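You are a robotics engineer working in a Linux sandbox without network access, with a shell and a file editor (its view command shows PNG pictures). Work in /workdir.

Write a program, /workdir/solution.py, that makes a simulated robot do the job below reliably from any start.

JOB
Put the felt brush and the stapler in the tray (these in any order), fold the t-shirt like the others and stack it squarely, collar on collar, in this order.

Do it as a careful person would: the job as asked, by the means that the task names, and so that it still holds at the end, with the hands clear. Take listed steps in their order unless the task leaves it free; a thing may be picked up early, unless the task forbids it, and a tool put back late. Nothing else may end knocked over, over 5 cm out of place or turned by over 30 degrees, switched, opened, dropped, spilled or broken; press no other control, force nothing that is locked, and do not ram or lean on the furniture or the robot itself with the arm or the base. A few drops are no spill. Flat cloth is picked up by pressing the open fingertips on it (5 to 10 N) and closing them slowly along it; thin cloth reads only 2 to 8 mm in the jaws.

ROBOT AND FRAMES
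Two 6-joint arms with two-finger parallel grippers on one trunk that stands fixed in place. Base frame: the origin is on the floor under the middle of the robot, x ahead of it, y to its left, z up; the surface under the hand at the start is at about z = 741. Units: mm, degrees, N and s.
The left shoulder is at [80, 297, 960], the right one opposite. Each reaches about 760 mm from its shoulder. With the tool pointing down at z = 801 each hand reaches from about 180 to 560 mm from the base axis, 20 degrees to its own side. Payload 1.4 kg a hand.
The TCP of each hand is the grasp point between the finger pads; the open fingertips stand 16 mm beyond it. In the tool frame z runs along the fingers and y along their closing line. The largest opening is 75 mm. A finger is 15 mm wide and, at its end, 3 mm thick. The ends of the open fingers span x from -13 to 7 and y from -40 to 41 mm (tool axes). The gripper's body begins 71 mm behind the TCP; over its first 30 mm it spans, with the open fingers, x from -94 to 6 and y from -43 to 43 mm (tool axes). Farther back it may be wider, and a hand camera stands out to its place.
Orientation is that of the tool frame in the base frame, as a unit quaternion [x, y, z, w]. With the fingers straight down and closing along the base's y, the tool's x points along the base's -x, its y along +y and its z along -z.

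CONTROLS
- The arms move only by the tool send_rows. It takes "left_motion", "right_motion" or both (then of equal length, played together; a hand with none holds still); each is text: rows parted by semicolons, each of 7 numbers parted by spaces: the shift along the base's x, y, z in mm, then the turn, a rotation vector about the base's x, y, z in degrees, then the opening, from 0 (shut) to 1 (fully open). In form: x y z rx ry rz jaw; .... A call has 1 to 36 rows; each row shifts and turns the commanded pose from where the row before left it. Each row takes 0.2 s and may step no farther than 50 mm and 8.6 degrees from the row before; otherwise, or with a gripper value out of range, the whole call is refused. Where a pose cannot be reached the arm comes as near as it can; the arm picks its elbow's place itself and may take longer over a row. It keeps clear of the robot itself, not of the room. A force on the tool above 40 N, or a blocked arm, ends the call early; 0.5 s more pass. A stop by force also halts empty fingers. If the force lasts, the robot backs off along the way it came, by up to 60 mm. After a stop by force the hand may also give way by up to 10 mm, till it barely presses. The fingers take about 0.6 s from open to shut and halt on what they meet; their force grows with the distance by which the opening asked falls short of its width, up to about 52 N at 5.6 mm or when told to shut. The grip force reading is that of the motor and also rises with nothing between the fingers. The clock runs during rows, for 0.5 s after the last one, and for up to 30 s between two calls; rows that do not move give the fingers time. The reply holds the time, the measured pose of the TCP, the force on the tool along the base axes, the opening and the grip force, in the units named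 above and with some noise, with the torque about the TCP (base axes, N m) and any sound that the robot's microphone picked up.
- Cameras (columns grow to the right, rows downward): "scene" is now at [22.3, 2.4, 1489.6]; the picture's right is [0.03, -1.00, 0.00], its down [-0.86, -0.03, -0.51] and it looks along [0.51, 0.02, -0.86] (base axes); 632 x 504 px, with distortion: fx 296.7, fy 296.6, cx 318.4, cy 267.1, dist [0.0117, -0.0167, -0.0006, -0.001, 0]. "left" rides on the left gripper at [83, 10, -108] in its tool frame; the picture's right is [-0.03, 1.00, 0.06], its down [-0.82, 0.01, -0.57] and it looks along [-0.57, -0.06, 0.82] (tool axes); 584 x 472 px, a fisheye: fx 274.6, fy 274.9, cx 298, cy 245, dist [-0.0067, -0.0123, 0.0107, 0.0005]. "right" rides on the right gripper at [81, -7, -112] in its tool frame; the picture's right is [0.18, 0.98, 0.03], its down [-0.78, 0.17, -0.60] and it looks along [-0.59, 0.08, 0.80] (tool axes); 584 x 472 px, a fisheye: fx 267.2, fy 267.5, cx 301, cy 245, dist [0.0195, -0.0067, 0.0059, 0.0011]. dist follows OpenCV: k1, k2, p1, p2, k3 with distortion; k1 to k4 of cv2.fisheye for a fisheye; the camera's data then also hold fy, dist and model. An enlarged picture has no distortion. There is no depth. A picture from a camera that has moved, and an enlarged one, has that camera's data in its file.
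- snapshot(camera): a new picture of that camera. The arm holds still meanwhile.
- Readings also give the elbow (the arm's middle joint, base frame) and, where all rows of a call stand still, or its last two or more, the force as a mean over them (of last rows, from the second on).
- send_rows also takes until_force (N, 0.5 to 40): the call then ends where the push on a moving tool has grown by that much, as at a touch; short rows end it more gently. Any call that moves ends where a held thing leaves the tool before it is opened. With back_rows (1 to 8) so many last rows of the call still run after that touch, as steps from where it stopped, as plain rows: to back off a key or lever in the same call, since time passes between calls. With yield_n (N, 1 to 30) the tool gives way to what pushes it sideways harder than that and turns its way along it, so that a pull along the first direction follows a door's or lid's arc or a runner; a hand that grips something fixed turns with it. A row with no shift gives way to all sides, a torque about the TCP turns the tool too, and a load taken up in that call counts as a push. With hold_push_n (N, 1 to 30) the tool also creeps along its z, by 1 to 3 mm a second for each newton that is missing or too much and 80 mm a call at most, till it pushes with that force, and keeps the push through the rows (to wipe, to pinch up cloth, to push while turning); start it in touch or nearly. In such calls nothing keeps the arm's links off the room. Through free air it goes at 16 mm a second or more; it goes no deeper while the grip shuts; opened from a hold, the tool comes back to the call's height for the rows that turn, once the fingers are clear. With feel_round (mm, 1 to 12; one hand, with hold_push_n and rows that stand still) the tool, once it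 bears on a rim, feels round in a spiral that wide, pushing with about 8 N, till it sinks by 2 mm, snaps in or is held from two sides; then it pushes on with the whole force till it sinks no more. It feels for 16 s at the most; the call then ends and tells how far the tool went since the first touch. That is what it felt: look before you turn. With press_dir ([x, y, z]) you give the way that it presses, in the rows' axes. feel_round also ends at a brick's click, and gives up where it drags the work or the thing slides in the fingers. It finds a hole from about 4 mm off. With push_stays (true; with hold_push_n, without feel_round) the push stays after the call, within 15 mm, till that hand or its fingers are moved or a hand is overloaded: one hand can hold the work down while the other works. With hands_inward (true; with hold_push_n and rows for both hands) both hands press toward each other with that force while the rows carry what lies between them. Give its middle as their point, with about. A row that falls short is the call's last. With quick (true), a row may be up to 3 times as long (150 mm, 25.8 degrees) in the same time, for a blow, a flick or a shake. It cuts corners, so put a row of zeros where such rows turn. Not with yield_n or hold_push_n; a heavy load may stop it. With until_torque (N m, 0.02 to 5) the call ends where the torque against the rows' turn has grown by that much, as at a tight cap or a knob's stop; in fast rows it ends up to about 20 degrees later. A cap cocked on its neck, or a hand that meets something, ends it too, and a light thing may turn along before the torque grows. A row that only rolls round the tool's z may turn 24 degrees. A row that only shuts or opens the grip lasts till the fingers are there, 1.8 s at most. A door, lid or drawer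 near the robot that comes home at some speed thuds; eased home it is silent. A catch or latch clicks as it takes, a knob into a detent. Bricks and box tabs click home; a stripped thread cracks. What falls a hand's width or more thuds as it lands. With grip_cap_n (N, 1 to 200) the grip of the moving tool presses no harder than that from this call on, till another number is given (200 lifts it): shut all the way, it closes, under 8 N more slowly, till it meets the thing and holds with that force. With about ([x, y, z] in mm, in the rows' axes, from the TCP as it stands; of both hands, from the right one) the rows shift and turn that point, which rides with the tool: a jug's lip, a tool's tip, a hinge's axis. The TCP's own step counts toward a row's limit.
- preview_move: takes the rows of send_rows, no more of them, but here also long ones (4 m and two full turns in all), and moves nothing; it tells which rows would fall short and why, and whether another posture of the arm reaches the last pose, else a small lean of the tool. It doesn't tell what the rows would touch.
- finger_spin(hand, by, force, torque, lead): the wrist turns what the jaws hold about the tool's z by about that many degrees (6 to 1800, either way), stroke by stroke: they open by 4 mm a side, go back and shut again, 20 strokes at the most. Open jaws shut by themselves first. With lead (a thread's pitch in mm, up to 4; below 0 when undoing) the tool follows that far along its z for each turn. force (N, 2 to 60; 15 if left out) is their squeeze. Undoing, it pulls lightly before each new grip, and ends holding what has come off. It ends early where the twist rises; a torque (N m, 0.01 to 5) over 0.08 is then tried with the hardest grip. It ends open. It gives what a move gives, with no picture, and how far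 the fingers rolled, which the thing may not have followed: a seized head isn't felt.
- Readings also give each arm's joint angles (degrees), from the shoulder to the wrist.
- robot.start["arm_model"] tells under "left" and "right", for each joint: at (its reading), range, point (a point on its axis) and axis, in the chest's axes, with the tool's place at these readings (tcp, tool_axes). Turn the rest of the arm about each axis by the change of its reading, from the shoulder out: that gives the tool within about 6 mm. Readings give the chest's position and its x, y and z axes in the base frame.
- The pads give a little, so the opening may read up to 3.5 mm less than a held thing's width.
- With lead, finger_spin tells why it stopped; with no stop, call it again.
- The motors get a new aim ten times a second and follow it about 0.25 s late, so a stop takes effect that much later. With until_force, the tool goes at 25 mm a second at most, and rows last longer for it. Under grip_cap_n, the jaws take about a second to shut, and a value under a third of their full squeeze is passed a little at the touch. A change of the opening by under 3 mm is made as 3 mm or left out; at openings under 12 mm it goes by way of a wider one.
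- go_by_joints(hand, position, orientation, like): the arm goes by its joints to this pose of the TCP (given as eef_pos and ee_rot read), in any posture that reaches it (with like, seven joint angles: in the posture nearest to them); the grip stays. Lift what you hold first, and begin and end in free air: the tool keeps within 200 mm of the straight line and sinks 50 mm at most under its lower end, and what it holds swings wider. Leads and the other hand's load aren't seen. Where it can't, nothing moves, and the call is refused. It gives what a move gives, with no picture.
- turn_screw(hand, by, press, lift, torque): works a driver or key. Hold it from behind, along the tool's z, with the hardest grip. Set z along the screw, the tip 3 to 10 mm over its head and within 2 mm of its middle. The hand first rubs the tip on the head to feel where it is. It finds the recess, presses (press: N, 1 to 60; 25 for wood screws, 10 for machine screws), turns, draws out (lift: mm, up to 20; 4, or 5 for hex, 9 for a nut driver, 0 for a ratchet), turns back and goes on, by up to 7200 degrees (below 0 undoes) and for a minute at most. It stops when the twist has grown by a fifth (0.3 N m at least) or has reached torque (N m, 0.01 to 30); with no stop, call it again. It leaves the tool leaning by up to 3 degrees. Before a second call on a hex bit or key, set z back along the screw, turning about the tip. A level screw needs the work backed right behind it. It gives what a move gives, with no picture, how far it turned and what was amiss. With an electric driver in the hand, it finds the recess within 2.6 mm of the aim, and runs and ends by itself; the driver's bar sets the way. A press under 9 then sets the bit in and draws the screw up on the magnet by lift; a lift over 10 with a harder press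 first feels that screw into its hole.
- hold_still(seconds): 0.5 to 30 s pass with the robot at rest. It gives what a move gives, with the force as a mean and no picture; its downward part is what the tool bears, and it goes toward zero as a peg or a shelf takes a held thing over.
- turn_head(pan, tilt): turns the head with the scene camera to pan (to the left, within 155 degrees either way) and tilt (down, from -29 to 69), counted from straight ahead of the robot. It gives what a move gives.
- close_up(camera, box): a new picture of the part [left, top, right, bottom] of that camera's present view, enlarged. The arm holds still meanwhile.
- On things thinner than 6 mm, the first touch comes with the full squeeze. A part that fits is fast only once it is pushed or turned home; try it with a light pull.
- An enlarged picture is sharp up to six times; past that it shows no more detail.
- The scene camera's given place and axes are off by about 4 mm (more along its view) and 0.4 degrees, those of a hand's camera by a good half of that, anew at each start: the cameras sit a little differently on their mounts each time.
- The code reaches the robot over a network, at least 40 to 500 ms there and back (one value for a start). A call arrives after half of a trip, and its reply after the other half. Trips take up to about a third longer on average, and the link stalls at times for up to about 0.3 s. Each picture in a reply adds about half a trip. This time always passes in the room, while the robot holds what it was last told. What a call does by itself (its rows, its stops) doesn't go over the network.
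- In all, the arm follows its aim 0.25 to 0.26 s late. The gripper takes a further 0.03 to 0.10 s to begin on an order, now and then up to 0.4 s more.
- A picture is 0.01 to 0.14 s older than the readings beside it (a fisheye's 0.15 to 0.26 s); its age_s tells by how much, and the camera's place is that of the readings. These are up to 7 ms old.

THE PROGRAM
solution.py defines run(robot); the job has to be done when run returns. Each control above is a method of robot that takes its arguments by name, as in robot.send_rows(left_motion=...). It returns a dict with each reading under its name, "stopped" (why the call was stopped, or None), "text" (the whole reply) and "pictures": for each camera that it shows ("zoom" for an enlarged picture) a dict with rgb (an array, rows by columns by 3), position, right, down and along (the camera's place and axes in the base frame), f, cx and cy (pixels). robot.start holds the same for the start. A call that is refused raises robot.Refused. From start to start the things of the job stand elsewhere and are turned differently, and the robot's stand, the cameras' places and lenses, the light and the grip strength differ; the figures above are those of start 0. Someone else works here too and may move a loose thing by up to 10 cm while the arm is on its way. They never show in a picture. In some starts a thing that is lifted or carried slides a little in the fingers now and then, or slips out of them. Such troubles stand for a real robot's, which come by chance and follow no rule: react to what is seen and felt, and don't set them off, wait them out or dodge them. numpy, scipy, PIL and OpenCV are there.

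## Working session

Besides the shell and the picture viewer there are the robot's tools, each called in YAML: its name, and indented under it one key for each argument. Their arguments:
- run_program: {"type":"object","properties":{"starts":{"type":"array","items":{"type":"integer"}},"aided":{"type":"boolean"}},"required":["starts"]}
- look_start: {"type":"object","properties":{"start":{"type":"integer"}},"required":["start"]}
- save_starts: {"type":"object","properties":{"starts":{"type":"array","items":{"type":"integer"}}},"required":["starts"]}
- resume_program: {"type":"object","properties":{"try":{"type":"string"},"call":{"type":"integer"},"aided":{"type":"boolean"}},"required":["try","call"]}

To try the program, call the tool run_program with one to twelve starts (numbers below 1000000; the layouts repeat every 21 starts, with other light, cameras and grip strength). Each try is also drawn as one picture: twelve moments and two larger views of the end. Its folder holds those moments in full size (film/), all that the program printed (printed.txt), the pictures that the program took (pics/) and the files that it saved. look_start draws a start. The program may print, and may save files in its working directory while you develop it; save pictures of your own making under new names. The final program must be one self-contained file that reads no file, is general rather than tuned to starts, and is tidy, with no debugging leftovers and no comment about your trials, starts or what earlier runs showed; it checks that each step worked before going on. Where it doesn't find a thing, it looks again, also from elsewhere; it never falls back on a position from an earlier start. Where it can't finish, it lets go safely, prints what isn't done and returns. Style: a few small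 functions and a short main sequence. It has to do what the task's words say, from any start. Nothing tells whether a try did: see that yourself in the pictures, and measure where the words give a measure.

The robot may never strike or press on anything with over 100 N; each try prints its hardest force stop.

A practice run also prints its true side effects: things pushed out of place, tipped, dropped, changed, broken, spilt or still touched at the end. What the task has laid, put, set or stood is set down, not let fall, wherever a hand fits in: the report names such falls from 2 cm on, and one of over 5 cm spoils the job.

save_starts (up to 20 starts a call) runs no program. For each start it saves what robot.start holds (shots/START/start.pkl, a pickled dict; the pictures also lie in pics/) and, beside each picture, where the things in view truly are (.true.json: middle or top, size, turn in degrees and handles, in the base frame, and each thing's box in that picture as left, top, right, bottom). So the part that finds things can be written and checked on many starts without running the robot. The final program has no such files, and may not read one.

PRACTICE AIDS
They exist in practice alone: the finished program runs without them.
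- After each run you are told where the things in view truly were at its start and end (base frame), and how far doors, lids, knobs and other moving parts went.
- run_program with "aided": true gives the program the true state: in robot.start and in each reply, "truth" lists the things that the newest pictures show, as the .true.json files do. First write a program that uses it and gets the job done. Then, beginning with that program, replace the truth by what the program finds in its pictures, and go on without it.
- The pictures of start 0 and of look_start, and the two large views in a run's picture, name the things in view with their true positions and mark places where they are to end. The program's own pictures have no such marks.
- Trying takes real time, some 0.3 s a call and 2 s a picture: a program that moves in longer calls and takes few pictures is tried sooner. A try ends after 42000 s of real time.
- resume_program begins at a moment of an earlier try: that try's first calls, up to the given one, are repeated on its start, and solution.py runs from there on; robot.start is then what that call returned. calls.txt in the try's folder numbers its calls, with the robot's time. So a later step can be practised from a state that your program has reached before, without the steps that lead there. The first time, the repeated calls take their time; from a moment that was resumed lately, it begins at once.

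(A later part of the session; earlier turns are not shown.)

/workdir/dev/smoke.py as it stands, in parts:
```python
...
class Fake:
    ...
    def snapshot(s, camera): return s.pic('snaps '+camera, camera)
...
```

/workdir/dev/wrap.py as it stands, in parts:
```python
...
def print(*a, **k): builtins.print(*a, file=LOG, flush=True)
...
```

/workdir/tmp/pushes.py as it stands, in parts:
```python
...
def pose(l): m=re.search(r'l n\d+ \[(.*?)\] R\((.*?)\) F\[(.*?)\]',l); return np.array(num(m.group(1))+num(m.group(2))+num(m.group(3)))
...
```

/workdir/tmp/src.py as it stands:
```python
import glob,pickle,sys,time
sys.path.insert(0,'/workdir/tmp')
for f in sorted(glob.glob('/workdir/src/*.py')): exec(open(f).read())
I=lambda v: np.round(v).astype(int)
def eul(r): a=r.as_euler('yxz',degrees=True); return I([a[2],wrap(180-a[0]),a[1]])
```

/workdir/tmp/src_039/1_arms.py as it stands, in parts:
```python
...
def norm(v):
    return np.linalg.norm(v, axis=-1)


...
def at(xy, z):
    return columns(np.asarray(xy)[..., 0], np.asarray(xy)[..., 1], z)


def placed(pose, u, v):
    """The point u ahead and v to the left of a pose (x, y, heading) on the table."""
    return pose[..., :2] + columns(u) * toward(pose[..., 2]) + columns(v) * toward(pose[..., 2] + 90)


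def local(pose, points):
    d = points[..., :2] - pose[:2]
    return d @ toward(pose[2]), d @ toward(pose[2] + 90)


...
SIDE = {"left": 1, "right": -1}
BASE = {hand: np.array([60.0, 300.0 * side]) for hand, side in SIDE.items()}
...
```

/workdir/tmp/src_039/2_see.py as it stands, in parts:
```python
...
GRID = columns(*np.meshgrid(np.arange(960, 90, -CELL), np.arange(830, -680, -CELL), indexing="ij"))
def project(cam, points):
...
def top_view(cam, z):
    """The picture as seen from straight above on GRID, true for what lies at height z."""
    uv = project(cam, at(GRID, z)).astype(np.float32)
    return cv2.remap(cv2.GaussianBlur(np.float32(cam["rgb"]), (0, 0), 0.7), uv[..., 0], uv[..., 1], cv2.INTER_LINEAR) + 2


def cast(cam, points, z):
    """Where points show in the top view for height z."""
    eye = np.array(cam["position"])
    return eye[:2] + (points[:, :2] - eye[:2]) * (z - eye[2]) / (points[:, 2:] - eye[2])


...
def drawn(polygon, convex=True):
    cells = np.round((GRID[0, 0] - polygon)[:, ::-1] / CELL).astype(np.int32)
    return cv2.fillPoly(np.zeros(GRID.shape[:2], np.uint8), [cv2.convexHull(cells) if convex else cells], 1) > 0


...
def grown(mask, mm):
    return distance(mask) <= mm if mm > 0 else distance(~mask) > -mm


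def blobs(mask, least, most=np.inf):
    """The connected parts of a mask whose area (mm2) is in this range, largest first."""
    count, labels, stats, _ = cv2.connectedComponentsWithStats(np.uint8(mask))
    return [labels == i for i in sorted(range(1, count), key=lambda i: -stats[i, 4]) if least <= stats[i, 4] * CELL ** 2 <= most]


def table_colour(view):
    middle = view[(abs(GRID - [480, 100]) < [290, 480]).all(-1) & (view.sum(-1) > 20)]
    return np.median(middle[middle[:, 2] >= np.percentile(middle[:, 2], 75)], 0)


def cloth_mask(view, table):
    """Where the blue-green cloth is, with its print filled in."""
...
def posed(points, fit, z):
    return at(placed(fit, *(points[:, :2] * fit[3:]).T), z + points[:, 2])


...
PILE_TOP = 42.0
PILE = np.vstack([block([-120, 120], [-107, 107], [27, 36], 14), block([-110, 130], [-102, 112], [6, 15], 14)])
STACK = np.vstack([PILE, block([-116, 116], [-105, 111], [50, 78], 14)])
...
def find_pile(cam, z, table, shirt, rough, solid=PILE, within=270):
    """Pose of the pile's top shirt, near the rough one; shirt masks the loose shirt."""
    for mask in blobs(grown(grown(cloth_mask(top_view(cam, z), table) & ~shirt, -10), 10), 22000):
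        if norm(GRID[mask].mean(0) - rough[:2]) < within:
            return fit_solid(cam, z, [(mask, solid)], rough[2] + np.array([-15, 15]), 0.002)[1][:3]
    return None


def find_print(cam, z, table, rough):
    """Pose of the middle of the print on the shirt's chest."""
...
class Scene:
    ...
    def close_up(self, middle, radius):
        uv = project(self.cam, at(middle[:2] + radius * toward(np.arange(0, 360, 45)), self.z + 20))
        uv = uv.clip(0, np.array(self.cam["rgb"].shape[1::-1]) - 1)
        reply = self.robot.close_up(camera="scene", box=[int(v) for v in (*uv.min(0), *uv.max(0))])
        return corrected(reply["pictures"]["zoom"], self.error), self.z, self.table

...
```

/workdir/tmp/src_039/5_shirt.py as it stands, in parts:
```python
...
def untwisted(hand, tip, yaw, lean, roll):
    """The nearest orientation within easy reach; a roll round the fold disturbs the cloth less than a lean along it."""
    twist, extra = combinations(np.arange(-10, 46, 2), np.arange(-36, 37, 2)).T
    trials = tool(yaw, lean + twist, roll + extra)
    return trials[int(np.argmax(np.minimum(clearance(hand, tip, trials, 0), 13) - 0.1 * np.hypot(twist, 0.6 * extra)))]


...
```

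View /workdir/runs/041_start1100/film.png

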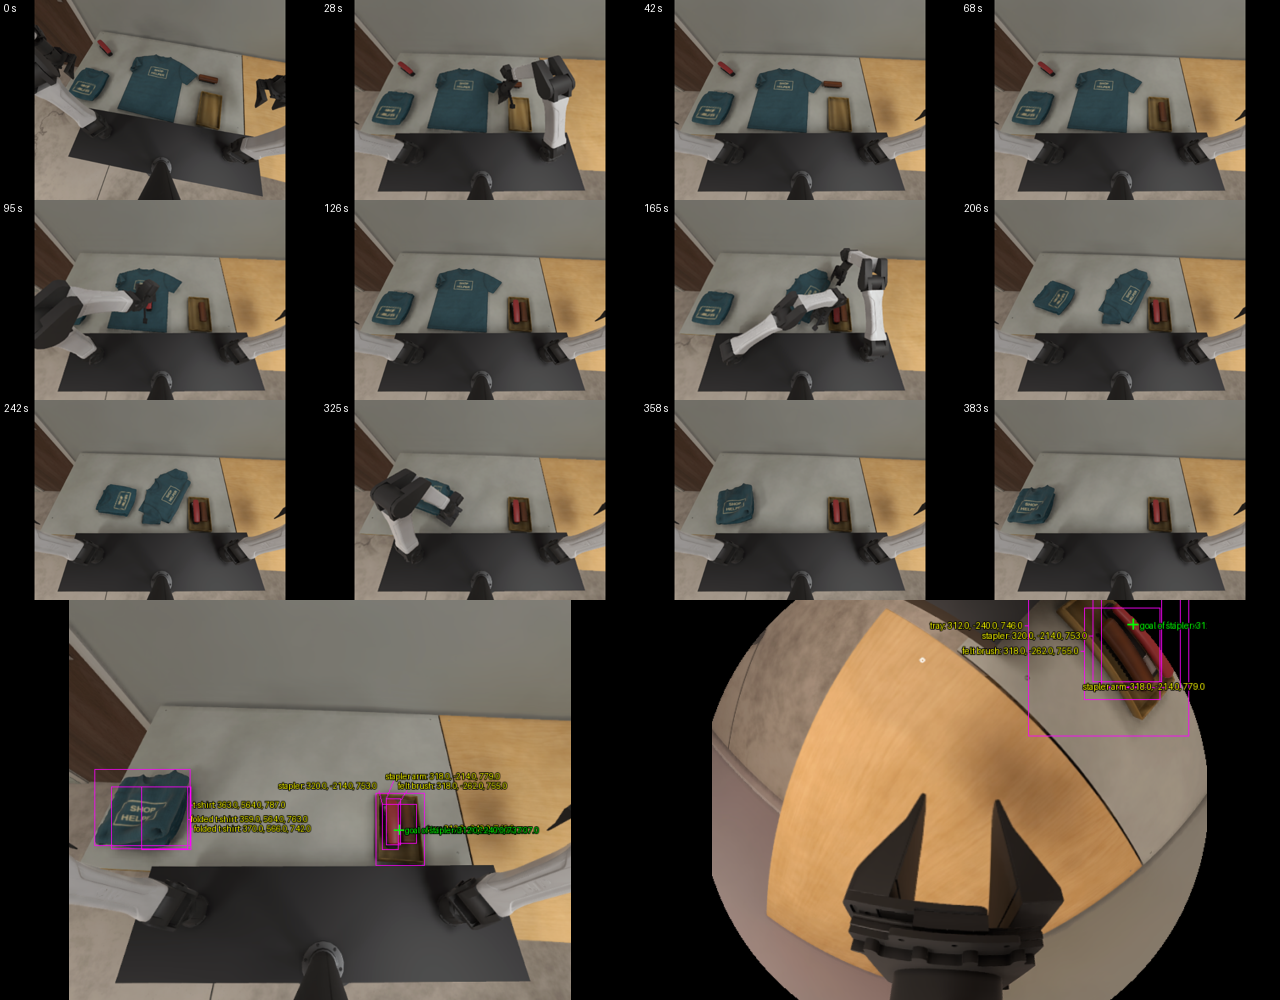

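```bash
cd /workdir && cat > tmp/cor2.py <<'EOF'
"""cor2.py RUNS: pile pose at the fold against the packet's skew"""
import sys,glob,json
exec(open('/workdir/tmp/src.py').read())
from PIL import Image
from multiprocessing import Pool
def load(f): return dict({k:np.array(v) if isinstance(v,list) else v for k,v in json.load(open(f[:-3]+'json')).items()},rgb=np.array(Image.open(f).convert('RGB')))
def one(d):
    F=sorted(glob.glob(d+'/pics/*.png')); j=max(k for k,f in enumerate(F) if 'left' in f)
    try: i=min(k for k,f in enumerate(F) if 'zoom' in f and k>j)
    except ValueError: return None
    before,after,zoom=load([f for f in F[:j] if 'scene' in f][-1]),load([f for f in F[:i] if 'scene' in f][-1]),load(F[i]); z=740
    hz=load([f for f in F[:j] if 'zoom' in f][-1])
    t=table_colour(top_view(after,z)); none=np.zeros(GRID.shape[:2],bool)
    Q=find_pile(after,z,t,none,np.array([410,265,72.]),STACK)
    P=find_pile(before,z,t,~grown(drawn(cast(before,posed(PILE,np.array([*Q,1,1]),z),z)),16),Q)
    H=find_print(hz,z+14,t,np.array([*cast(hz,(hz['position']+hz['along'])[None],z+14)[0],62.]))
    u,v=local(H,GRID); hm=blobs(cloth_mask(top_view(before,z+8),t)&(abs(u-30)<180)&(abs(v)<290),50000)[0]
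    near,far=np.percentile(u[hm&(abs(abs(v)-80)<30)],[.5,99.5])
    nr=[u[hm&(abs(v-w)<6)].min() for w in (150,0,-150)]
    rough=at(placed(P,-24,0),P[2]); C=find_print(zoom,z+70,t,rough)
    S=330; u,v=np.meshgrid(np.linspace(165,-165,S),np.linspace(165,-165,S),indexing='ij'); uv=project(zoom,at(placed(P,u,v),z+68)).astype(np.float32)
    J=cv2.remap(zoom['rgb'],uv[...,0],uv[...,1],cv2.INTER_CUBIC); m=blobs(cloth_mask(np.float32(J)+2,table_colour(top_view(zoom,z))),0)[0]
    right=np.median([v[k][m[k]].min() for k in range(S) if -70<u[k,0]<-40])
    corner=u[m&(v<right+8)].min(); fr=u[m&(v<-70)].max(); fl=u[m&(v>85)].max()
    return d[-13:],P,norm(placed(P,-100,70)-BASE['right']),H,(near,far),nr,(np.array([*local(P,C),C[2]-P[2]]) if C is not None else np.zeros(3)),corner,fr,fl
if __name__=='__main__':
    D=[d for r in sys.argv[1:] for d in sorted(glob.glob('/workdir/runs/%s_start*'%r))]
    R=[r for r in Pool(4).map(one,D) if r]; pickle.dump(R,open('/workdir/tmp/cor2.pkl','wb'))
    for r in sorted(R,key=lambda r:-r[7]): print(r[0],'L%2d'%(int(r[0].split('start')[1])%21),'pile',I(r[1]),'str',I(r[2]),'half',I(r[3]),I(r[4]),I(r[5]),'print',I(r[6]),'corner',I(r[7]),'farR/L',I(r[8:10]))
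EOF
nproc; python3 tmp/cor2.py 039 040 041
```

```text
2multiprocessing.pool.RemoteTraceback: 
"""
Traceback (most recent call last):
  File "/workdir/tmp/cor2.py", line 17, in one
    u,v=local(H,GRID); hm=blobs(cloth_mask(top_view(before,z+8),t)&(abs(u-30)<180)&(abs(v)<290),50000)[0]
        ~~~~~^^^^^^^^
  File "<string>", line 58, in local
TypeError: 'NoneType' object is not subscriptable
"""

The above exception was the direct cause of the following exception:

Traceback (most recent call last):
  File "/workdir/tmp/cor2.py", line 28, in <module>
    R=[r for r in Pool(4).map(one,D) if r]; pickle.dump(R,open('/workdir/tmp/cor2.pkl','wb'))
                  ~~~~~~~~~~~^^^^^^^
TypeError: 'NoneType' object is not subscriptable
```

```bash
cd /workdir && python3 - <<'EOF'
s=open('tmp/cor2.py').read()
s=s.replace("""    H=find_print(hz,z+14,t,np.array([*cast(hz,(hz['position']+hz['along'])[None],z+14)[0],62.]))
""","""    big=blobs(grown(cloth_mask(top_view(before,z+8),t)&~grown(drawn(placed(P,*PILE[:,:2].T)),25),-60),0)[0]
    H=find_print(hz,z+14,t,at(placed(at(GRID[big].mean(0),62),-25,0),62))
    if H is None: print('no print',d); return None
""")
open('tmp/cor2.py','w').write(s)
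EOF
python3 tmp/cor2.py 039 040 041
```

```text
041_start1100 L 8 pile [410 295  78] str 574 half [453 -60  60] [-85 160] [-86 -81 -76] print [-17 -11   4] corner -74 farR/L [126 106]
040_start1013 L 5 pile [424 274  76] str 564 half [462 -91  58] [-76 164] [-83 -74 -67] print [-28  -2   4] corner -97 farR/L [120 110]
040_start1016 L 8 pile [421 281  83] str 564 half [463 -59  59] [-97 157] [-104  -91  -80] print [-16   3   2] corner -98 farR/L [128 119]
041_start1101 L 9 pile [428 261  82] str 551 half [433 -99  61] [-85 153] [-84 -82 -75] print [-22   4  -1] corner -103 farR/L [123 118]
039_start1003 L16 pile [421 253  84] str 540 half [445 -88  63] [-95 143] [ -88  -95 -101] print [-10  -8   6] corner -104 farR/L [123 107]
040_start1018 L10 pile [430 255  76] str 550 half [ 468 -105   60] [-92 154] [-93 -93 -91] print [-18   2   0] corner -106 farR/L [117 113]
039_start1006 L19 pile [404 245  78] str 527 half [ 468 -102   58] [-89 151] [-90 -89 -83] print [-20   0   7] corner -107 farR/L [127 108]
040_start1037 L 8 pile [393 301  82] str 569 half [453 -51  62] [-94 153] [-97 -90 -90] print [-14  -8   8] corner -107 farR/L [119 104]
040_start1015 L 7 pile [397 265  77] str 542 half [467 -96  53] [-86 164] [-96 -83 -64] print [-32   1   0] corner -108 farR/L [115 111]
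039_start1005 L18 pile [411 232  71] str 525 half [ 477 -124   62] [-81 155] [-82 -81 -89] print [-21  -7   6] corner -109 farR/L [132 111]
040_start1014 L 6 pile [418 255  76] str 544 half [ 464 -102   59] [-100  149] [-103 -100  -94] print [-15   0  -3] corner -110 farR/L [117 114]
039_start1002 L15 pile [410 242  79] str 527 half [ 452 -104   61] [-90 153] [-94 -91 -91] print [-24  -3   1] corner -111 farR/L [123 117]
039_start1008 L 0 pile [382 279  76] str 549 half [450 -77  61] [-86 157] [-85 -88 -81] print [-28  -8   0] corner -112 farR/L [121 116]
039_start1010 L 2 pile [396 296  82] str 566 half [459 -70  59] [-83 158] [-85 -82 -77] print [-25   3   0] corner -112 farR/L [121 113]
040_start1012 L 4 pile [405 261  83] str 539 half [ 453 -117   58] [-77 159] [-73 -80 -74] print [-27   1  -3] corner -112 farR/L [120 120]
041_start1105 L13 pile [431 256  75] str 552 half [ 476 -112   60] [-89 166] [-89 -86 -80] print [-26   4   0] corner -113 farR/L [131 129]
041_start1107 L15 pile [410 240  82] str 523 half [ 463 -109   58] [-93 155] [-102  -89  -78] print [-23   5  -2] corner -113 farR/L [122 115]
041_start1106 L14 pile [408 252  77] str 536 half [459 -99  58] [-97 155] [-100  -98  -88] print [-16  -4   5] corner -115 farR/L [129 116]
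041_start1118 L 5 pile [420 264  78] str 552 half [466 -92  60] [-83 155] [-85 -84 -81] print [-30   3  -5] corner -116 farR/L [114 104]
039_start1009 L 1 pile [432 283  75] str 576 half [470 -95  61] [-92 156] [-96 -91 -85] print [-27  -2  -7] corner -117 farR/L [116 111]
041_start1108 L16 pile [393 253  78] str 529 half [451 -87  63] [-102  144] [ -97 -104 -101] print [-11  -8  -1] corner -117 farR/L [109 108]
039_start1011 L 3 pile [450 247  78] str 553 half [ 469 -111   63] [-83 161] [-89 -86 -80] print [-29   2   1] corner -118 farR/L [114 111]
040_start1017 L 9 pile [422 281  81] str 566 half [443 -83  60] [-84 146] [-86 -85 -77] print [-28  -5  -4] corner -118 farR/L [114 103]
041_start1102 L10 pile [428 251  78] str 544 half [ 467 -112   63] [-91 159] [-85 -92 -94] print [-25  -2   3] corner -118 farR/L [114 115]
041_start1104 L12 pile [400 256  75] str 538 half [457 -92  57] [-89 157] [-92 -88 -80] print [-22 -10   1] corner -118 farR/L [123 108]
039_start1001 L14 pile [403 249  83] str 527 half [ 461 -103   58] [-92 151] [-97 -93 -90] print [-22  -4   0] corner -119 farR/L [108 114]
040_start1020 L12 pile [415 284  82] str 565 half [470 -71  58] [-111  154] [-115 -109 -104] print [-5 -8  2] corner -119 farR/L [113 120]
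041_start1110 L18 pile [396 267  77] str 544 half [ 470 -117   60] [-77 155] [-79 -76 -80] print [-27 -10  -2] corner -119 farR/L [121 112]
039_start1004 L17 pile [401 252  67] str 542 half [ 463 -103   60] [-93 153] [-97 -91 -86] print [-23  -2   0] corner -120 farR/L [118 110]
040_start1028 L20 pile [408 278  83] str 555 half [448 -88  59] [-98 158] [-103 -101  -93] print [-22  -6   2] corner -121 farR/L [125 120]
039_start1000 L13 pile [411 256  72] str 546 half [460 -96  60] [-89 153] [-86 -91 -83] print [-23  -5   0] corner -124 farR/L [117 116]
040_start1025 L17 pile [403 247  63] str 544 half [456 -99  62] [-86 151] [-93 -88 -90] print [-32  -1  -2] corner -126 farR/L [108 105]
041_start1109 L17 pile [404 248  78] str 531 half [456 -96  62] [-92 155] [-94 -93 -86] print [-23  -1  -1] corner -127 farR/L [118 115]
039_start1007 L20 pile [406 279  78] str 559 half [456 -90  60] [-98 155] [ -97 -100  -98] print [-18  -5   3] corner -129 farR/L [117 106]
041_start1103 L11 pile [395 265  78] str 541 half [465 -79  57] [-110  155] [-115 -107  -98] print [-16   0  -1] corner -129 farR/L [113 112]
040_start1019 L11 pile [397 256  77] str 534 half [442 -78  61] [-111  153] [-112 -110 -106] print [-16  -6   1] corner -132 farR/L [120 120]
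```

```bash
cd /workdir && ls dev; for f in dev/s_*.py; do echo "--- $f"; cat $f; done | head -120; sed -n 100,140p runs/041_start1100/calls.txt | tr '\n' ';'; cat tmp/t_twist.py
```

```text
arms.py
dbg.py
e1.py
e2.py
e3.py
e4.py
exp.py
fake.py
s_back.py
s_cal.py
s_curl.py
s_dry.py
s_height.py
s_inset.py
s_jam.py
s_level.py
s_near.py
s_probe.py
s_probe2.py
s_taut.py
s_things.py
s_touch.py
s_ways.py
s_ways2.py
see.py
smoke.py
wrap.py
--- dev/s_back.py


def stage(robot):
    import glob
    L = open(sorted(glob.glob('/workdir/runs/036_start%d/log.txt' % START))[0]).read().split('\n') if False else None
    z, home, pose = DATA[START]
    arms, scene = Arms(robot), Scene(robot); arms.state.update(robot.hold_still(seconds=0.5)); arms.opening = {h: 45 for h in SIDE}
    scene.z = z
    pile = Pile(np.array(home, float), z); pile.pose = np.array(pose, float)
    try: return_pile(arms, scene, pile, np.zeros(GRID.shape[:2], bool))
    except Stuck as e: builtins.print(e)
DATA = {479: (737.6, [255.7, 472.0, -1.2], [409.0, 246.0, 74.1]), 458: (737.8, [255.6, 468.4, -1.7], [413.0, 244.0, 71.5]), 449: (734.2, [360.9, 584.3, -5.9], [410.0, 300.0, 83.5])}
--- dev/s_cal.py


POSES = {'right': [(430, -20, -63, 0, 0), (330, -130, 62, 27, 0), (310, 230, 62, 40, -20), (370, 0, 0, 0, 0), (520, -130, 30, 0, 0), (300, -130, 100, 0, 0), (520, 50, 40, 35, 0), (370, 0, 45, 10, 25), (370, 0, 45, 10, -25)],
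         'left': [(440, 280, -90, 0, 0), (400, 30, 62, -12, 0), (370, 0, 0, 0, 0), (520, 250, -30, 0, 0), (280, 250, -40, 0, 0), (300, 100, -40, 30, 0), (400, 300, -100, 10, 0), (370, 130, -30, 10, 25), (370, 130, -30, 10, -25)]}
_whole, _touch, _pinch, _onto = run, touch_table, pinch, fold_onto_pile


def shots(arms, tag, hands=SIDE):
    for h in hands:
        print('SHOT', tag, h)
        arms.robot.snapshot(camera=h)


def touch_table(arms, scene):
    _touch(arms, scene)
    scene.look()
    print('SHOT ref scene')
    scene.close_up(np.array([450, 90]), 360)
    for h, poses in POSES.items():
        for x, y, *a in poses:
            arms.travel({h: (np.array([x, y, scene.z + 110]), tool(*a))}, 75)
            shots(arms, 'cal', [h])
        arms.park([h])


def pinch(arms, z, spots, openings, least):
    arms.travel({hand: (at(xy, z + 32), rot) for hand, (xy, rot) in spots.items()}, openings[0])
    shots(arms, 'pinch')
    travel, arms.travel = arms.travel, lambda *a: True
    _pinch(arms, z, spots, openings, least)
    arms.travel = travel


def fold_onto_pile(arms, scene, half, pile):
    print('SHOT pile scene')
    scene.close_up(pile, 200)
    for v, height, roll in ((-42, 130, 8), (45, 72, 20)):
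        arms.travel({h: (at(placed(pile, u, v), scene.z + PILE_TOP + height), tool(pile[2], lean, -roll)) for h, u, lean in (('right', -100, 27), ('left', 65, -12))}, 60)
        shots(arms, 'dry')
    _onto(arms, scene, half, pile)


def stage(robot):
    global SWEEP
    SWEEP = 30 if START in (218, 189, 191, 300) else 2
    _whole(robot)
--- dev/s_curl.py


def fold_onto_pile(arms, scene, half, pile):
    chest, mask, (near, far) = half
    along, lean = {"right": near + 20, "left": near + 178}, {"right": 29, "left": -5}
    goal = at(placed(pile, 8 - (near + far) / 2, -6), pile[2])
    layers = [outline(grown(drawn(placed(pile, *PILE[PILE[:, 2] == z, :2].T)), -7), scene.z + z) for z in np.unique(PILE[:, 2])]
    hover(arms, scene.z + PILE_TOP + 72, {hand: (placed(goal, u, 45), tool(goal[2], lean[hand], -20)) for hand, u in along.items()}, 60, layers)
    error_over_pile = arms.error
    spots = {hand: (placed(chest, u, SIDE_FOLD), tool(chest[2], lean[hand])) for hand, u in along.items()}
    spots = hover(arms, scene.z + 37, spots, 60, [outline(mask, scene.z + z) for z in (4, 12)])
    pinch(arms, scene.z + 5, spots, 60, {"left": 4.7, "right": 2.5})
    arms.error = error_over_pile
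    top = scene.z + PILE_TOP

    def go(name, line, tilt=0, taut=0, rest=0):
        paths = {hand: [(at(placed(pose, u + du + (taut - 2) * SIDE[hand], v), top + height + (tilt - 3) * SIDE[hand]), pose[2], lean[hand], -roll)
                        for pose, du, v, height, roll in line] for hand, u in along.items()}
        paths = {hand: [(p, untwisted(hand, p - arms.drift(hand, p), *angles)) for p, *angles in path] for hand, path in paths.items()}
        arms.move(paths, 26)
        if rest: arms.rest(rest)
        print('SHOT', name); arms.robot.snapshot(camera='right')

    go('low', [(chest, 0, 40, 110, 10)])
    go('hang', [(chest, 0, 30, 360, 45), (goal, 0, 80, 345, 55)], rest=1)
    go('turn', [(goal, 0, -128, 191, 42)])
    go('back', [(goal, 0, -88, 198, 40), (goal, 0, -36, 153, 28)])
    go('laid', [(goal, 0, 45, 72, 20), (goal, 0, 94, 30, 20)])
    print('SHOT first'); scene.close_up(pile, 200)
    go('hang2', [(goal, 0, 20, 140, 28), (goal, 0, 0, 250, 42), (goal, -35, 80, 345, 55)], rest=0.5)
    go('tilt', [(goal, -35, 80, 345, 55)], tilt=20)
    go('taut', [(goal, -35, 80, 345, 55)], taut=12)
    go('turn2', [(goal, 0, -128, 191, 42)], taut=8)
    go('laid2', [(goal, 0, -88, 198, 40), (goal, 0, -36, 153, 28), (goal, 0, 45, 72, 20), (goal, 0, 94, 30, 20)], taut=8)
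    let_go(arms, at(30 * toward(pile[2] + 90), 18))
    print('SHOT second'); scene.close_up(pile, 200)
    arms.error = error_over_pile
    hold, stroke = tool(pile[2], -22, -10), tool(pile[2], 22, -15)
    arms.travel({'left': (at(placed(pile, 62, -32), top + 50), hold), 'right': (at(placed(pile, -25, -36), top + 60), stroke)}, 60)
    arms.move({'left': [(at(placed(pile, 62, -32), top + 16), hold)], 'right': [(at(placed(pile, -25, -36), top + 24), stroke)]}, 15)
    arms.move({'right': [(at(placed(pile, -125, -42), top + 20), stroke), (at(placed(pile, -150, -42), top + 45), stroke)]}, 15)
    arms.shift({'left': 70 * UP, 'right': 50 * UP})
    arms.error = {}
    arms.park()
    print('SHOT stroked'); scene.close_up(pile, 200)


def return_pile(*a): pass
--- dev/s_dry.py


def stage(robot):
    global pinch, hover, _carry
    arms, scene = Arms(robot), Scene(robot)
    arms.park()
    tray, hem, stack = scene.find("x", find_layout)
    scene.z += 30
    def hover(arms, z, spots, opening, outlines):
        arms.travel({hand: (at(xy, z), rot) for hand, (xy, rot) in spots.items()}, 3); return spots
100 223.6 s send_rows;101 223.8 s snapshot;102 228.0 s send_rows;103 229.3 s send_rows;104 230.7 s send_rows;105 232.1 s send_rows;106 233.5 s send_rows;107 236.8 s send_rows;108 238.2 s send_rows;109 241.9 s send_rows;110 242.2 s snapshot;111 248.9 s send_rows;112 249.1 s snapshot;113 249.6 s snapshot;114 256.8 s send_rows;115 257.0 s snapshot;116 257.5 s snapshot;117 259.3 s send_rows;118 260.3 s send_rows;119 261.6 s send_rows;120 263.0 s send_rows;121 268.8 s send_rows;122 269.9 s send_rows;123 276.5 s send_rows;124 278.8 s hold_still;125 281.1 s send_rows;126 283.4 s hold_still;127 285.6 s send_rows;128 287.8 s hold_still;129 291.1 s send_rows;130 293.4 s hold_still;131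 294.4 s send_rows;132 295.8 s send_rows;133 297.1 s send_rows;134 303.2 s send_rows;135 304.6 s send_rows;136 307.7 s send_rows;137 307.9 s snapshot;138 308.3 s close_up;139 317.2 s send_rows;140 318.6 s send_rows;exec(open('/workdir/tmp/src.py').read())
import json,glob
def least(hand,tip,yaw,rolls,l0=0,m=12):
    out=[]
    for r in rolls:
        L=np.arange(-60,80); ok=clearance(hand,tip,tool(yaw,L,r),0)>=m
        out.append('%3d'%L[ok][abs(L[ok]-l0).argmin()] if ok.any() else '  -')
    return ' '.join(out)
sh=[]
for s in range(21):
    T=json.load(open(sorted(glob.glob('/workdir/shots/%d/pics/*scene.true.json'%s))[0])); T=T if isinstance(T,list) else T['things']
    t=[t for t in T if t['name']=='tray'][0]
    if 'centre' not in t: continue
    tray=Box(np.array([*t['centre'][:2],t['yaw']+90.]),220,148,771); end=np.array([402,-190,SLANT])
    d=max(local(end, tray.corners())[0].max() + 15, 0) / np.sin(np.radians(SLANT)); end[1]+=d; u,v=local(end,tray.corners()); sh.append('%d:%d(%d,%d)'%(s,d,u.max(),v[u.argmax()]))
print(*sh)
R=range(0,91,10); print('rolls',*R)
for dy in (0,40):
  for u,h in ((295,325),(295,290),(310,260),(330,250),(310,220),(200,130)):
    end=np.array([402,-190+dy,SLANT])
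    print(dy,u,h,'R',least('right',at(placed(end,u,-161),741+h),-28,R),' L',least('left',at(placed(end,u,161),741+h),-28,R))
R=range(-80,81,20); print('last fold rolls',*R)
P=np.array([420,251,77.5])
for v,h in ((70,345),(-34,270),(-138,191),(-42,153)):
    print(v,h,'R',least('right',at(placed(P,-100,v),783+h),P[2],R,29),' L',least('left',at(placed(P,58,v),783+h),P[2],R,-5))
P=np.array([452,-112,62.])
for v,h in ((30,360),(60,300)):
    print(v,h,'R',least('right',at(placed(P,-75,v),783+h),P[2],R,29),' L',least('left',at(placed(P,83,v),783+h),P[2],R,-5))
```

```bash
cd /workdir && cat > tmp/t_tw2.py <<'EOF'
exec(open('/workdir/tmp/src.py').read())
R=pickle.load(open('/workdir/tmp/cor2.pkl','rb'))
for r in sorted(R,key=lambda r:-r[2]):
    name,pile,st,chest,(near,far)=r[:5]
    if st<550 and st>528: continue
    along, lean = {"right": near + 22, "left": near + 178}, {"right": 29, "left": -5}
    goal = at(placed(pile, 8 - (near + far) / 2, -10), pile[2]); slope=10
    def held(hand, pose, u, v, height, roll, tilt):
        place = placed(pose, along[hand] + u + 3 * SIDE[hand], v)
        return at(place, 740 + PILE_TOP + height + (tilt * slope - 3) * SIDE[hand]), pose[2], lean[hand] + 10 * tilt, -roll
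    W=[(chest, 0, 30, 360, 35, 1), (goal, -75, 105, 340, 30, 1),(goal, -75, -25, 205, 10, 1),(goal, 0, -75, 191, 25, 1), (goal, -10, -135, 191, 30, 1),(goal, -8, -36, 153, 8, 0.9), (goal, 0, 45, 72, 5, 0.4), (goal, 0, 94, 30, 20, 0)]
    o=[]
    for hand in ('right','left'):
      for w in W:
        p,*a=held(hand,*w); e=eul(untwisted(hand,p,*a)); o.append('%2d/%-3d'%(e[1]-a[1],e[2]-a[2]))
      o.append('|')
    print(name[-4:],I(st),I(r[7]),*o)
EOF
python3 tmp/t_tw2.py
```

```text
1009 576 -117  0/0    0/0    0/0    2/0    2/-2   2/0    0/0    0/0   |  0/-8   0/-6   0/-2   0/0    0/0    0/0    0/0    0/0   |
1100 574 -74  0/0    0/0    0/0    2/0    2/-4   2/0    0/0    0/0   |  0/-4   2/-6   0/0    0/0    0/0    0/0    0/0    0/0   |
1037 569 -107  0/0    0/0    0/0    2/0    2/-4   2/-2   0/0    0/0   |  0/-4   2/-8   0/0    0/0    0/0    0/0    0/0    0/0   |
1010 566 -112  0/0    0/0    0/0    2/-2   2/-6   2/-2   0/0    0/0   |  0/-6   0/-8   0/0    0/0    0/0    0/0    0/0    0/0   |
1017 566 -118  0/0    0/0    0/0    2/-4   2/-8   2/-6   0/0    0/0   |  0/-4   0/-6   0/0    0/0    0/0    0/0    0/0    0/0   |
1020 565 -119  0/0    0/0    0/0    0/-2   2/-4   0/-2   0/0    0/0   |  0/-8   0/-6   0/0    0/0    0/0    0/0    0/0    0/0   |
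1016 564 -98  0/0    0/0    0/0    2/-2   2/-6   2/-2   0/0    0/0   |  0/-6   0/-6   0/0    0/0    0/0    0/0    0/0    0/0   |
1013 564 -97  0/0    0/0    0/0    0/0    2/0    0/0    0/0    0/0   |  0/-8   0/-6   0/0    0/0    0/0    0/0    0/0    0/0   |
1007 559 -129  0/0    0/0    0/0    0/0    0/0    0/0    0/0    0/0   | -2/-6   0/-8   0/0    0/0    0/0    0/0    0/0    0/0   |
1028 555 -121  0/0    0/0    0/0    0/0    2/-2   0/0    0/0    0/0   |  0/-6   0/-6   0/0    0/0    0/0    0/0    0/0    0/0   |
1011 553 -118  0/0    0/0    0/0    0/0    2/-2   0/-2   0/0    0/0   |  0/-10  0/-4   0/-2   0/0    0/0    0/0    0/0    0/0   |
1105 552 -113  0/0    0/0    0/0    0/0    0/0    0/0    0/0    0/0   | -2/-10  2/-4   0/-2   0/0    0/0    0/0    0/0    0/0   |
1118 552 -116  0/0    0/0    0/0    0/0    0/-2   0/0    0/0    0/0   |  0/-8   0/-6   0/0    0/0    0/0    0/0    0/0    0/0   |
1101 551 -103  0/0    0/0    0/0    0/-2   2/-4   2/0    0/0    0/0   |  0/-4   0/-6   0/-2   0/0    0/0    0/0    0/0    0/0   |
1018 550 -106  0/0    0/0    0/0    0/0    0/0    0/0    0/0    0/0   |  0/-10  2/-4   0/-2   0/0    0/0    0/0    0/0    0/0   |
1001 527 -119  0/0    0/0    0/0    0/0    0/0    0/0    0/0    0/0   |  0/-10  0/-8   0/0    0/0    0/0    0/0    0/0    0/0   |
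1006 527 -107  0/0    0/0    0/0    0/0    0/0    0/0    0/0    0/0   |  0/-10  0/-6   0/0    0/0    0/0    0/0    0/0    0/0   |
1002 527 -111  0/0    0/0    0/0    0/0    0/0    0/0    0/0    0/0   |  0/-8   0/-6   0/0    0/0    0/0    0/0    0/0    0/0   |
1005 525 -109  0/0    0/0    0/0    0/0    0/0    0/0    0/0    0/0   |  0/-12  0/-6   0/0    0/0    0/0    0/0    0/0    0/0   |
1107 523 -113  0/0    0/0    0/0    0/0    0/0    0/0    0/0    0/0   |  0/-10  0/-6   0/0    0/0    0/0    0/0    0/0    0/0   |
```

```bash
cd /workdir && cat > solution.py <<'EOF'
import numpy as np
from scipy.spatial.transform import Rotation as Rot
def run(robot):
    s = robot.start
    for h in ("left", "right"):
        r = Rot.from_quat(s[h + "_ee_rot"]); a = r.as_euler("yxz", degrees=True)
        print(h, np.round(s[h + "_eef_pos"] + r.apply([0, 0, 16])), np.round([a[2], (360 - a[0]) % 360 - 180, a[1]]), s[h + "_width"])
    r = robot.close_up(camera="scene", box=[110, 120, 330, 300])
    print([t for t in r.get("truth", []) if t["name"] == "t-shirt"])
    robot.snapshot(camera="right"); robot.snapshot(camera="left")
EOF
```

```text
(no output)
```

resume_program:
  try: "041_start1100"
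  call: 124
  aided: true

```text
start 1100: the program ran to its end; ended at 280 s after 3 calls; force stops 0; side effects: shop pile was pushed out of place; shop tee is still touched; picture: runs/042_start1100/film.png
truly, at the start (base frame, mm): felt brush middle [532.0, -222.0, 750.0], turned 85.0 degrees; tray top [312.0, -240.0, 737.0], turned 85.0 degrees; stapler middle [679.0, 580.0, 748.0], turned -128.0 degrees; t-shirt middle [464.0, 131.0, 735.0], its own corners (two of the hem, then the upper outer ends) [[222.0, 335.0, 734.0], [193.0, -29.0, 735.0], [574.0, -146.0, 734.0], [568.0, 284.0, 761.0]], the middle of its top edge [686.0, 119.0, 734.0], 100% lying open; folded t-shirt middle [354.0, 572.0, 763.0], turned -95.0 degrees; folded t-shirt middle [363.0, 572.0, 742.0], turned -98.0 degrees; tray middle [312.0, -240.0, 746.0], turned -95.0 degrees; stapler arm middle [679.0, 579.0, 774.0], turned to -0.0 degrees (shut 0.0, open 9.0)
truly, at the end (base frame, mm): stapler middle [320.0, -214.0, 753.0], turned 178.0 degrees; t-shirt middle [313.0, 257.0, 1008.0], its own corners (two of the hem, then the upper outer ends) [[311.0, 356.0, 1052.0], [310.0, 398.0, 912.0], [344.0, 328.0, 785.0], [288.0, 298.0, 979.0]], the middle of its top edge [324.0, 368.0, 1071.0], 11% lying open; folded t-shirt middle [411.0, 295.0, 763.0], turned -10.0 degrees; folded t-shirt middle [416.0, 304.0, 742.0], turned -13.0 degrees
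truly, parts that move: stapler arm turns from 0 (shut) to 9 (open) degrees: -0 at the start, -0 to -0 on the way, -0 at the end
left [ 319.  293. 1117.] [ 77.   7. -34.] 5.1
right [ 265.  170. 1116.] [ 77.  39. -32.] 4.9
[{'name': 't-shirt', 'centre': [313.0, 257.0, 1008.0], 'corners': [[243.0, 159.0, 1066.0], [288.0, 129.0, 1087.0], [333.0, 396.0, 1019.0], [296.0, 396.0, 924.0]], 'top_z': 1155.0, 'own_corners': [[311.0, 356.0, 1052.0], [311.0, 398.0, 912.0], [345.0, 328.0, 785.0], [288.0, 298.0, 979.0]], 'lies_open': 0.11, 'neck': [325.0, 368.0, 1071.0]}]
```

resume_program:
  try: "041_start1100"
  call: 126
  aided: true

```text
start 1100: the program ran to its end; ended at 285 s after 3 calls; force stops 0; side effects: shop pile was pushed out of place; shop tee is still touched; picture: runs/043_start1100/film.png
truly, at the start (base frame, mm): felt brush middle [532.0, -222.0, 750.0], turned 85.0 degrees; tray top [312.0, -240.0, 737.0], turned 85.0 degrees; stapler middle [679.0, 580.0, 748.0], turned -128.0 degrees; t-shirt middle [464.0, 131.0, 735.0], its own corners (two of the hem, then the upper outer ends) [[222.0, 335.0, 734.0], [193.0, -29.0, 735.0], [574.0, -146.0, 734.0], [568.0, 284.0, 761.0]], the middle of its top edge [686.0, 119.0, 734.0], 100% lying open; folded t-shirt middle [354.0, 572.0, 763.0], turned -95.0 degrees; folded t-shirt middle [363.0, 572.0, 742.0], turned -98.0 degrees; tray middle [312.0, -240.0, 746.0], turned -95.0 degrees; stapler arm middle [679.0, 579.0, 774.0], turned to -0.0 degrees (shut 0.0, open 9.0)
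truly, at the end (base frame, mm): felt brush middle [318.0, -262.0, 755.0], turned 177.0 degrees; stapler middle [320.0, -214.0, 753.0], turned 178.0 degrees; t-shirt middle [428.0, 230.0, 882.0], its own corners (two of the hem, then the upper outer ends) [[442.0, 326.0, 912.0], [422.0, 369.0, 783.0], [352.0, 322.0, 777.0], [407.0, 265.0, 844.0]], the middle of its top edge [467.0, 340.0, 930.0], 15% lying open; folded t-shirt middle [411.0, 295.0, 763.0], turned -10.0 degrees; folded t-shirt middle [416.0, 304.0, 742.0], turned -13.0 degrees; stapler arm middle [318.0, -214.0, 779.0], turned to -0.0 degrees (shut 0.0, open 9.0); tray middle [312.0, -240.0, 746.0], turned -95.0 degrees
truly, parts that move: stapler arm turns from 0 (shut) to 9 (open) degrees: -0 at the start, -0 to -0 on the way, -0 at the end
left [447. 265. 982.] [ 77.   5. -11.] 5.1
right [400. 144. 984.] [ 78.  39. -11.] 4.9
[{'name': 't-shirt', 'centre': [428.0, 230.0, 882.0], 'corners': [[367.0, 136.0, 947.0], [413.0, 102.0, 951.0], [486.0, 365.0, 879.0], [418.0, 369.0, 793.0]], 'top_z': 1021.0, 'own_corners': [[442.0, 327.0, 912.0], [422.0, 369.0, 783.0], [352.0, 322.0, 777.0], [407.0, 265.0, 844.0]], 'lies_open': 0.15, 'neck': [467.0, 340.0, 930.0]}]
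```

resume_program:
  try: "041_start1100"
  call: 128
  aided: true

```text
start 1100: the program ran to its end; ended at 289 s after 3 calls; force stops 0; side effects: shop pile was pushed out of place; shop tee is still touched; picture: runs/044_start1100/film.png
truly, at the start (base frame, mm): felt brush middle [532.0, -222.0, 750.0], turned 85.0 degrees; tray top [312.0, -240.0, 737.0], turned 85.0 degrees; stapler middle [679.0, 580.0, 748.0], turned -128.0 degrees; t-shirt middle [464.0, 131.0, 735.0], its own corners (two of the hem, then the upper outer ends) [[222.0, 335.0, 734.0], [193.0, -29.0, 735.0], [574.0, -146.0, 734.0], [568.0, 284.0, 761.0]], the middle of its top edge [686.0, 119.0, 734.0], 100% lying open; folded t-shirt middle [354.0, 572.0, 763.0], turned -95.0 degrees; folded t-shirt middle [363.0, 572.0, 742.0], turned -98.0 degrees; tray middle [312.0, -240.0, 746.0], turned -95.0 degrees; stapler arm middle [679.0, 579.0, 774.0], turned to -0.0 degrees (shut 0.0, open 9.0)
truly, at the end (base frame, mm): stapler middle [320.0, -214.0, 753.0], turned 178.0 degrees; t-shirt middle [523.0, 270.0, 869.0], its own corners (two of the hem, then the upper outer ends) [[545.0, 370.0, 899.0], [488.0, 409.0, 782.0], [373.0, 340.0, 778.0], [520.0, 313.0, 827.0]], the middle of its top edge [565.0, 382.0, 915.0], 21% lying open; folded t-shirt middle [411.0, 295.0, 763.0], turned -10.0 degrees; folded t-shirt middle [416.0, 304.0, 742.0], turned -13.0 degrees
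truly, parts that move: stapler arm turns from 0 (shut) to 9 (open) degrees: -0 at the start, -0 to -0 on the way, -0 at the end
left [561. 305. 963.] [ 78.   5. -28.] 5.1
right [521. 187. 966.] [ 77.  43. -35.] 4.9
[{'name': 't-shirt', 'centre': [523.0, 270.0, 869.0], 'corners': [[364.0, 331.0, 778.0], [524.0, 142.0, 937.0], [547.0, 153.0, 913.0], [562.0, 409.0, 862.0]], 'top_z': 1000.0, 'own_corners': [[545.0, 370.0, 899.0], [488.0, 409.0, 782.0], [373.0, 340.0, 778.0], [520.0, 313.0, 827.0]], 'lies_open': 0.21, 'neck': [565.0, 382.0, 915.0]}]
```

```bash
cd /workdir && cp solution.py dev/peek.py && cp tmp/solution_039.py solution.py && ls runs | tail -4 && ls runs/04[2-4]*/pics
```

```text
041_start1118
042_start1100
043_start1100
044_start1100
runs/042_start1100/pics:
158_zoom.json
158_zoom.png
159_right.json
159_right.png
160_left.json
160_left.png

runs/043_start1100/pics:
160_zoom.json
160_zoom.png
161_right.json
161_right.png
162_left.json
162_left.png

runs/044_start1100/pics:
162_zoom.json
162_zoom.png
163_right.json
163_right.png
164_left.json
164_left.png
```

```bash
cd /workdir && cmp solution.py tmp/solution_039.py && echo same && python3 - <<'EOF'
import glob,numpy as np
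from PIL import Image
W=Image.new('RGB',(3*480,3*388))
for i,r in enumerate(('042','043','044')):
    for j,n in enumerate(('zoom','right','left')):
        im=np.array(Image.open(glob.glob(f'runs/{r}_start1100/pics/*{n}.png')[0]).convert('RGB').resize((480,388)))/255.
        W.paste(Image.fromarray(np.uint8(255*im**0.65)),(480*j,388*i))
W.save('tmp/a.png')
EOF
```

```text
same
```

View /workdir/tmp/a.png

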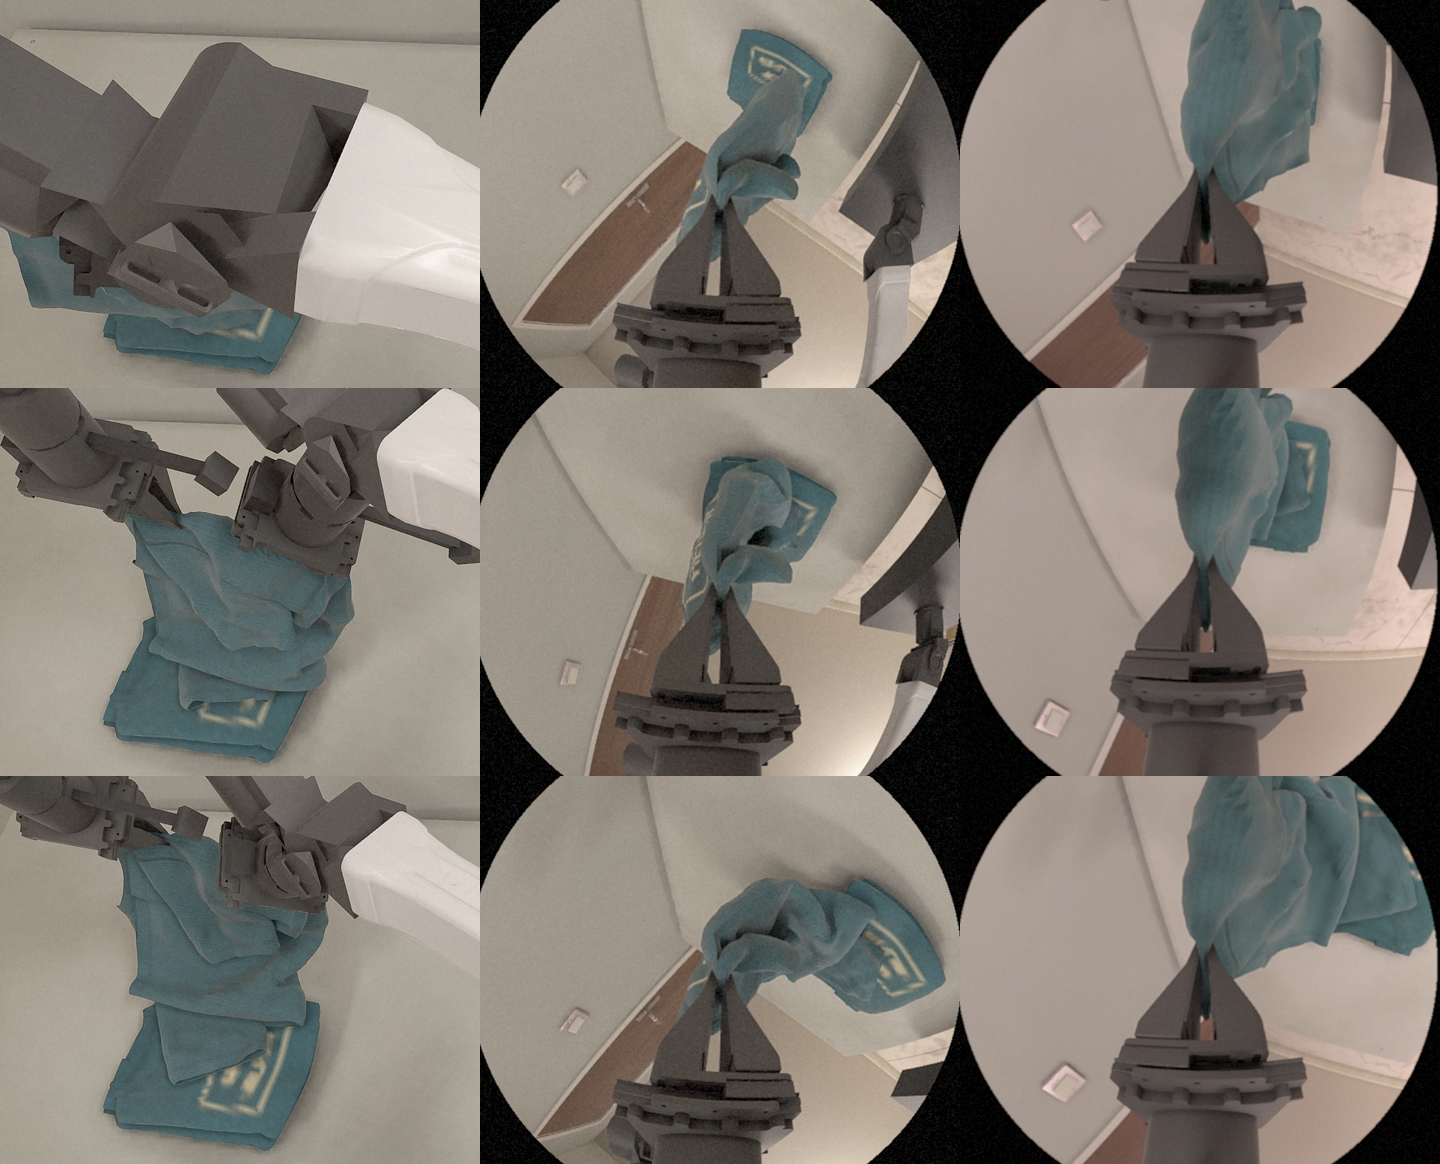

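```bash
cd /workdir && for r in 039_start1000 040_start1037 041_start1118; do cmp solution.py runs/$r/solution.py && echo "same as $r"; done; python3 -m py_compile solution.py && echo compiles; grep -n -E "open\(|pickle|truth|print\(" solution.py | grep -v find_print
```

```text
same as 039_start1000
same as 040_start1037
same as 041_start1118
compiles
1019:        print("Not done: %s (%s)." % ("; ".join(undone), reason))
```

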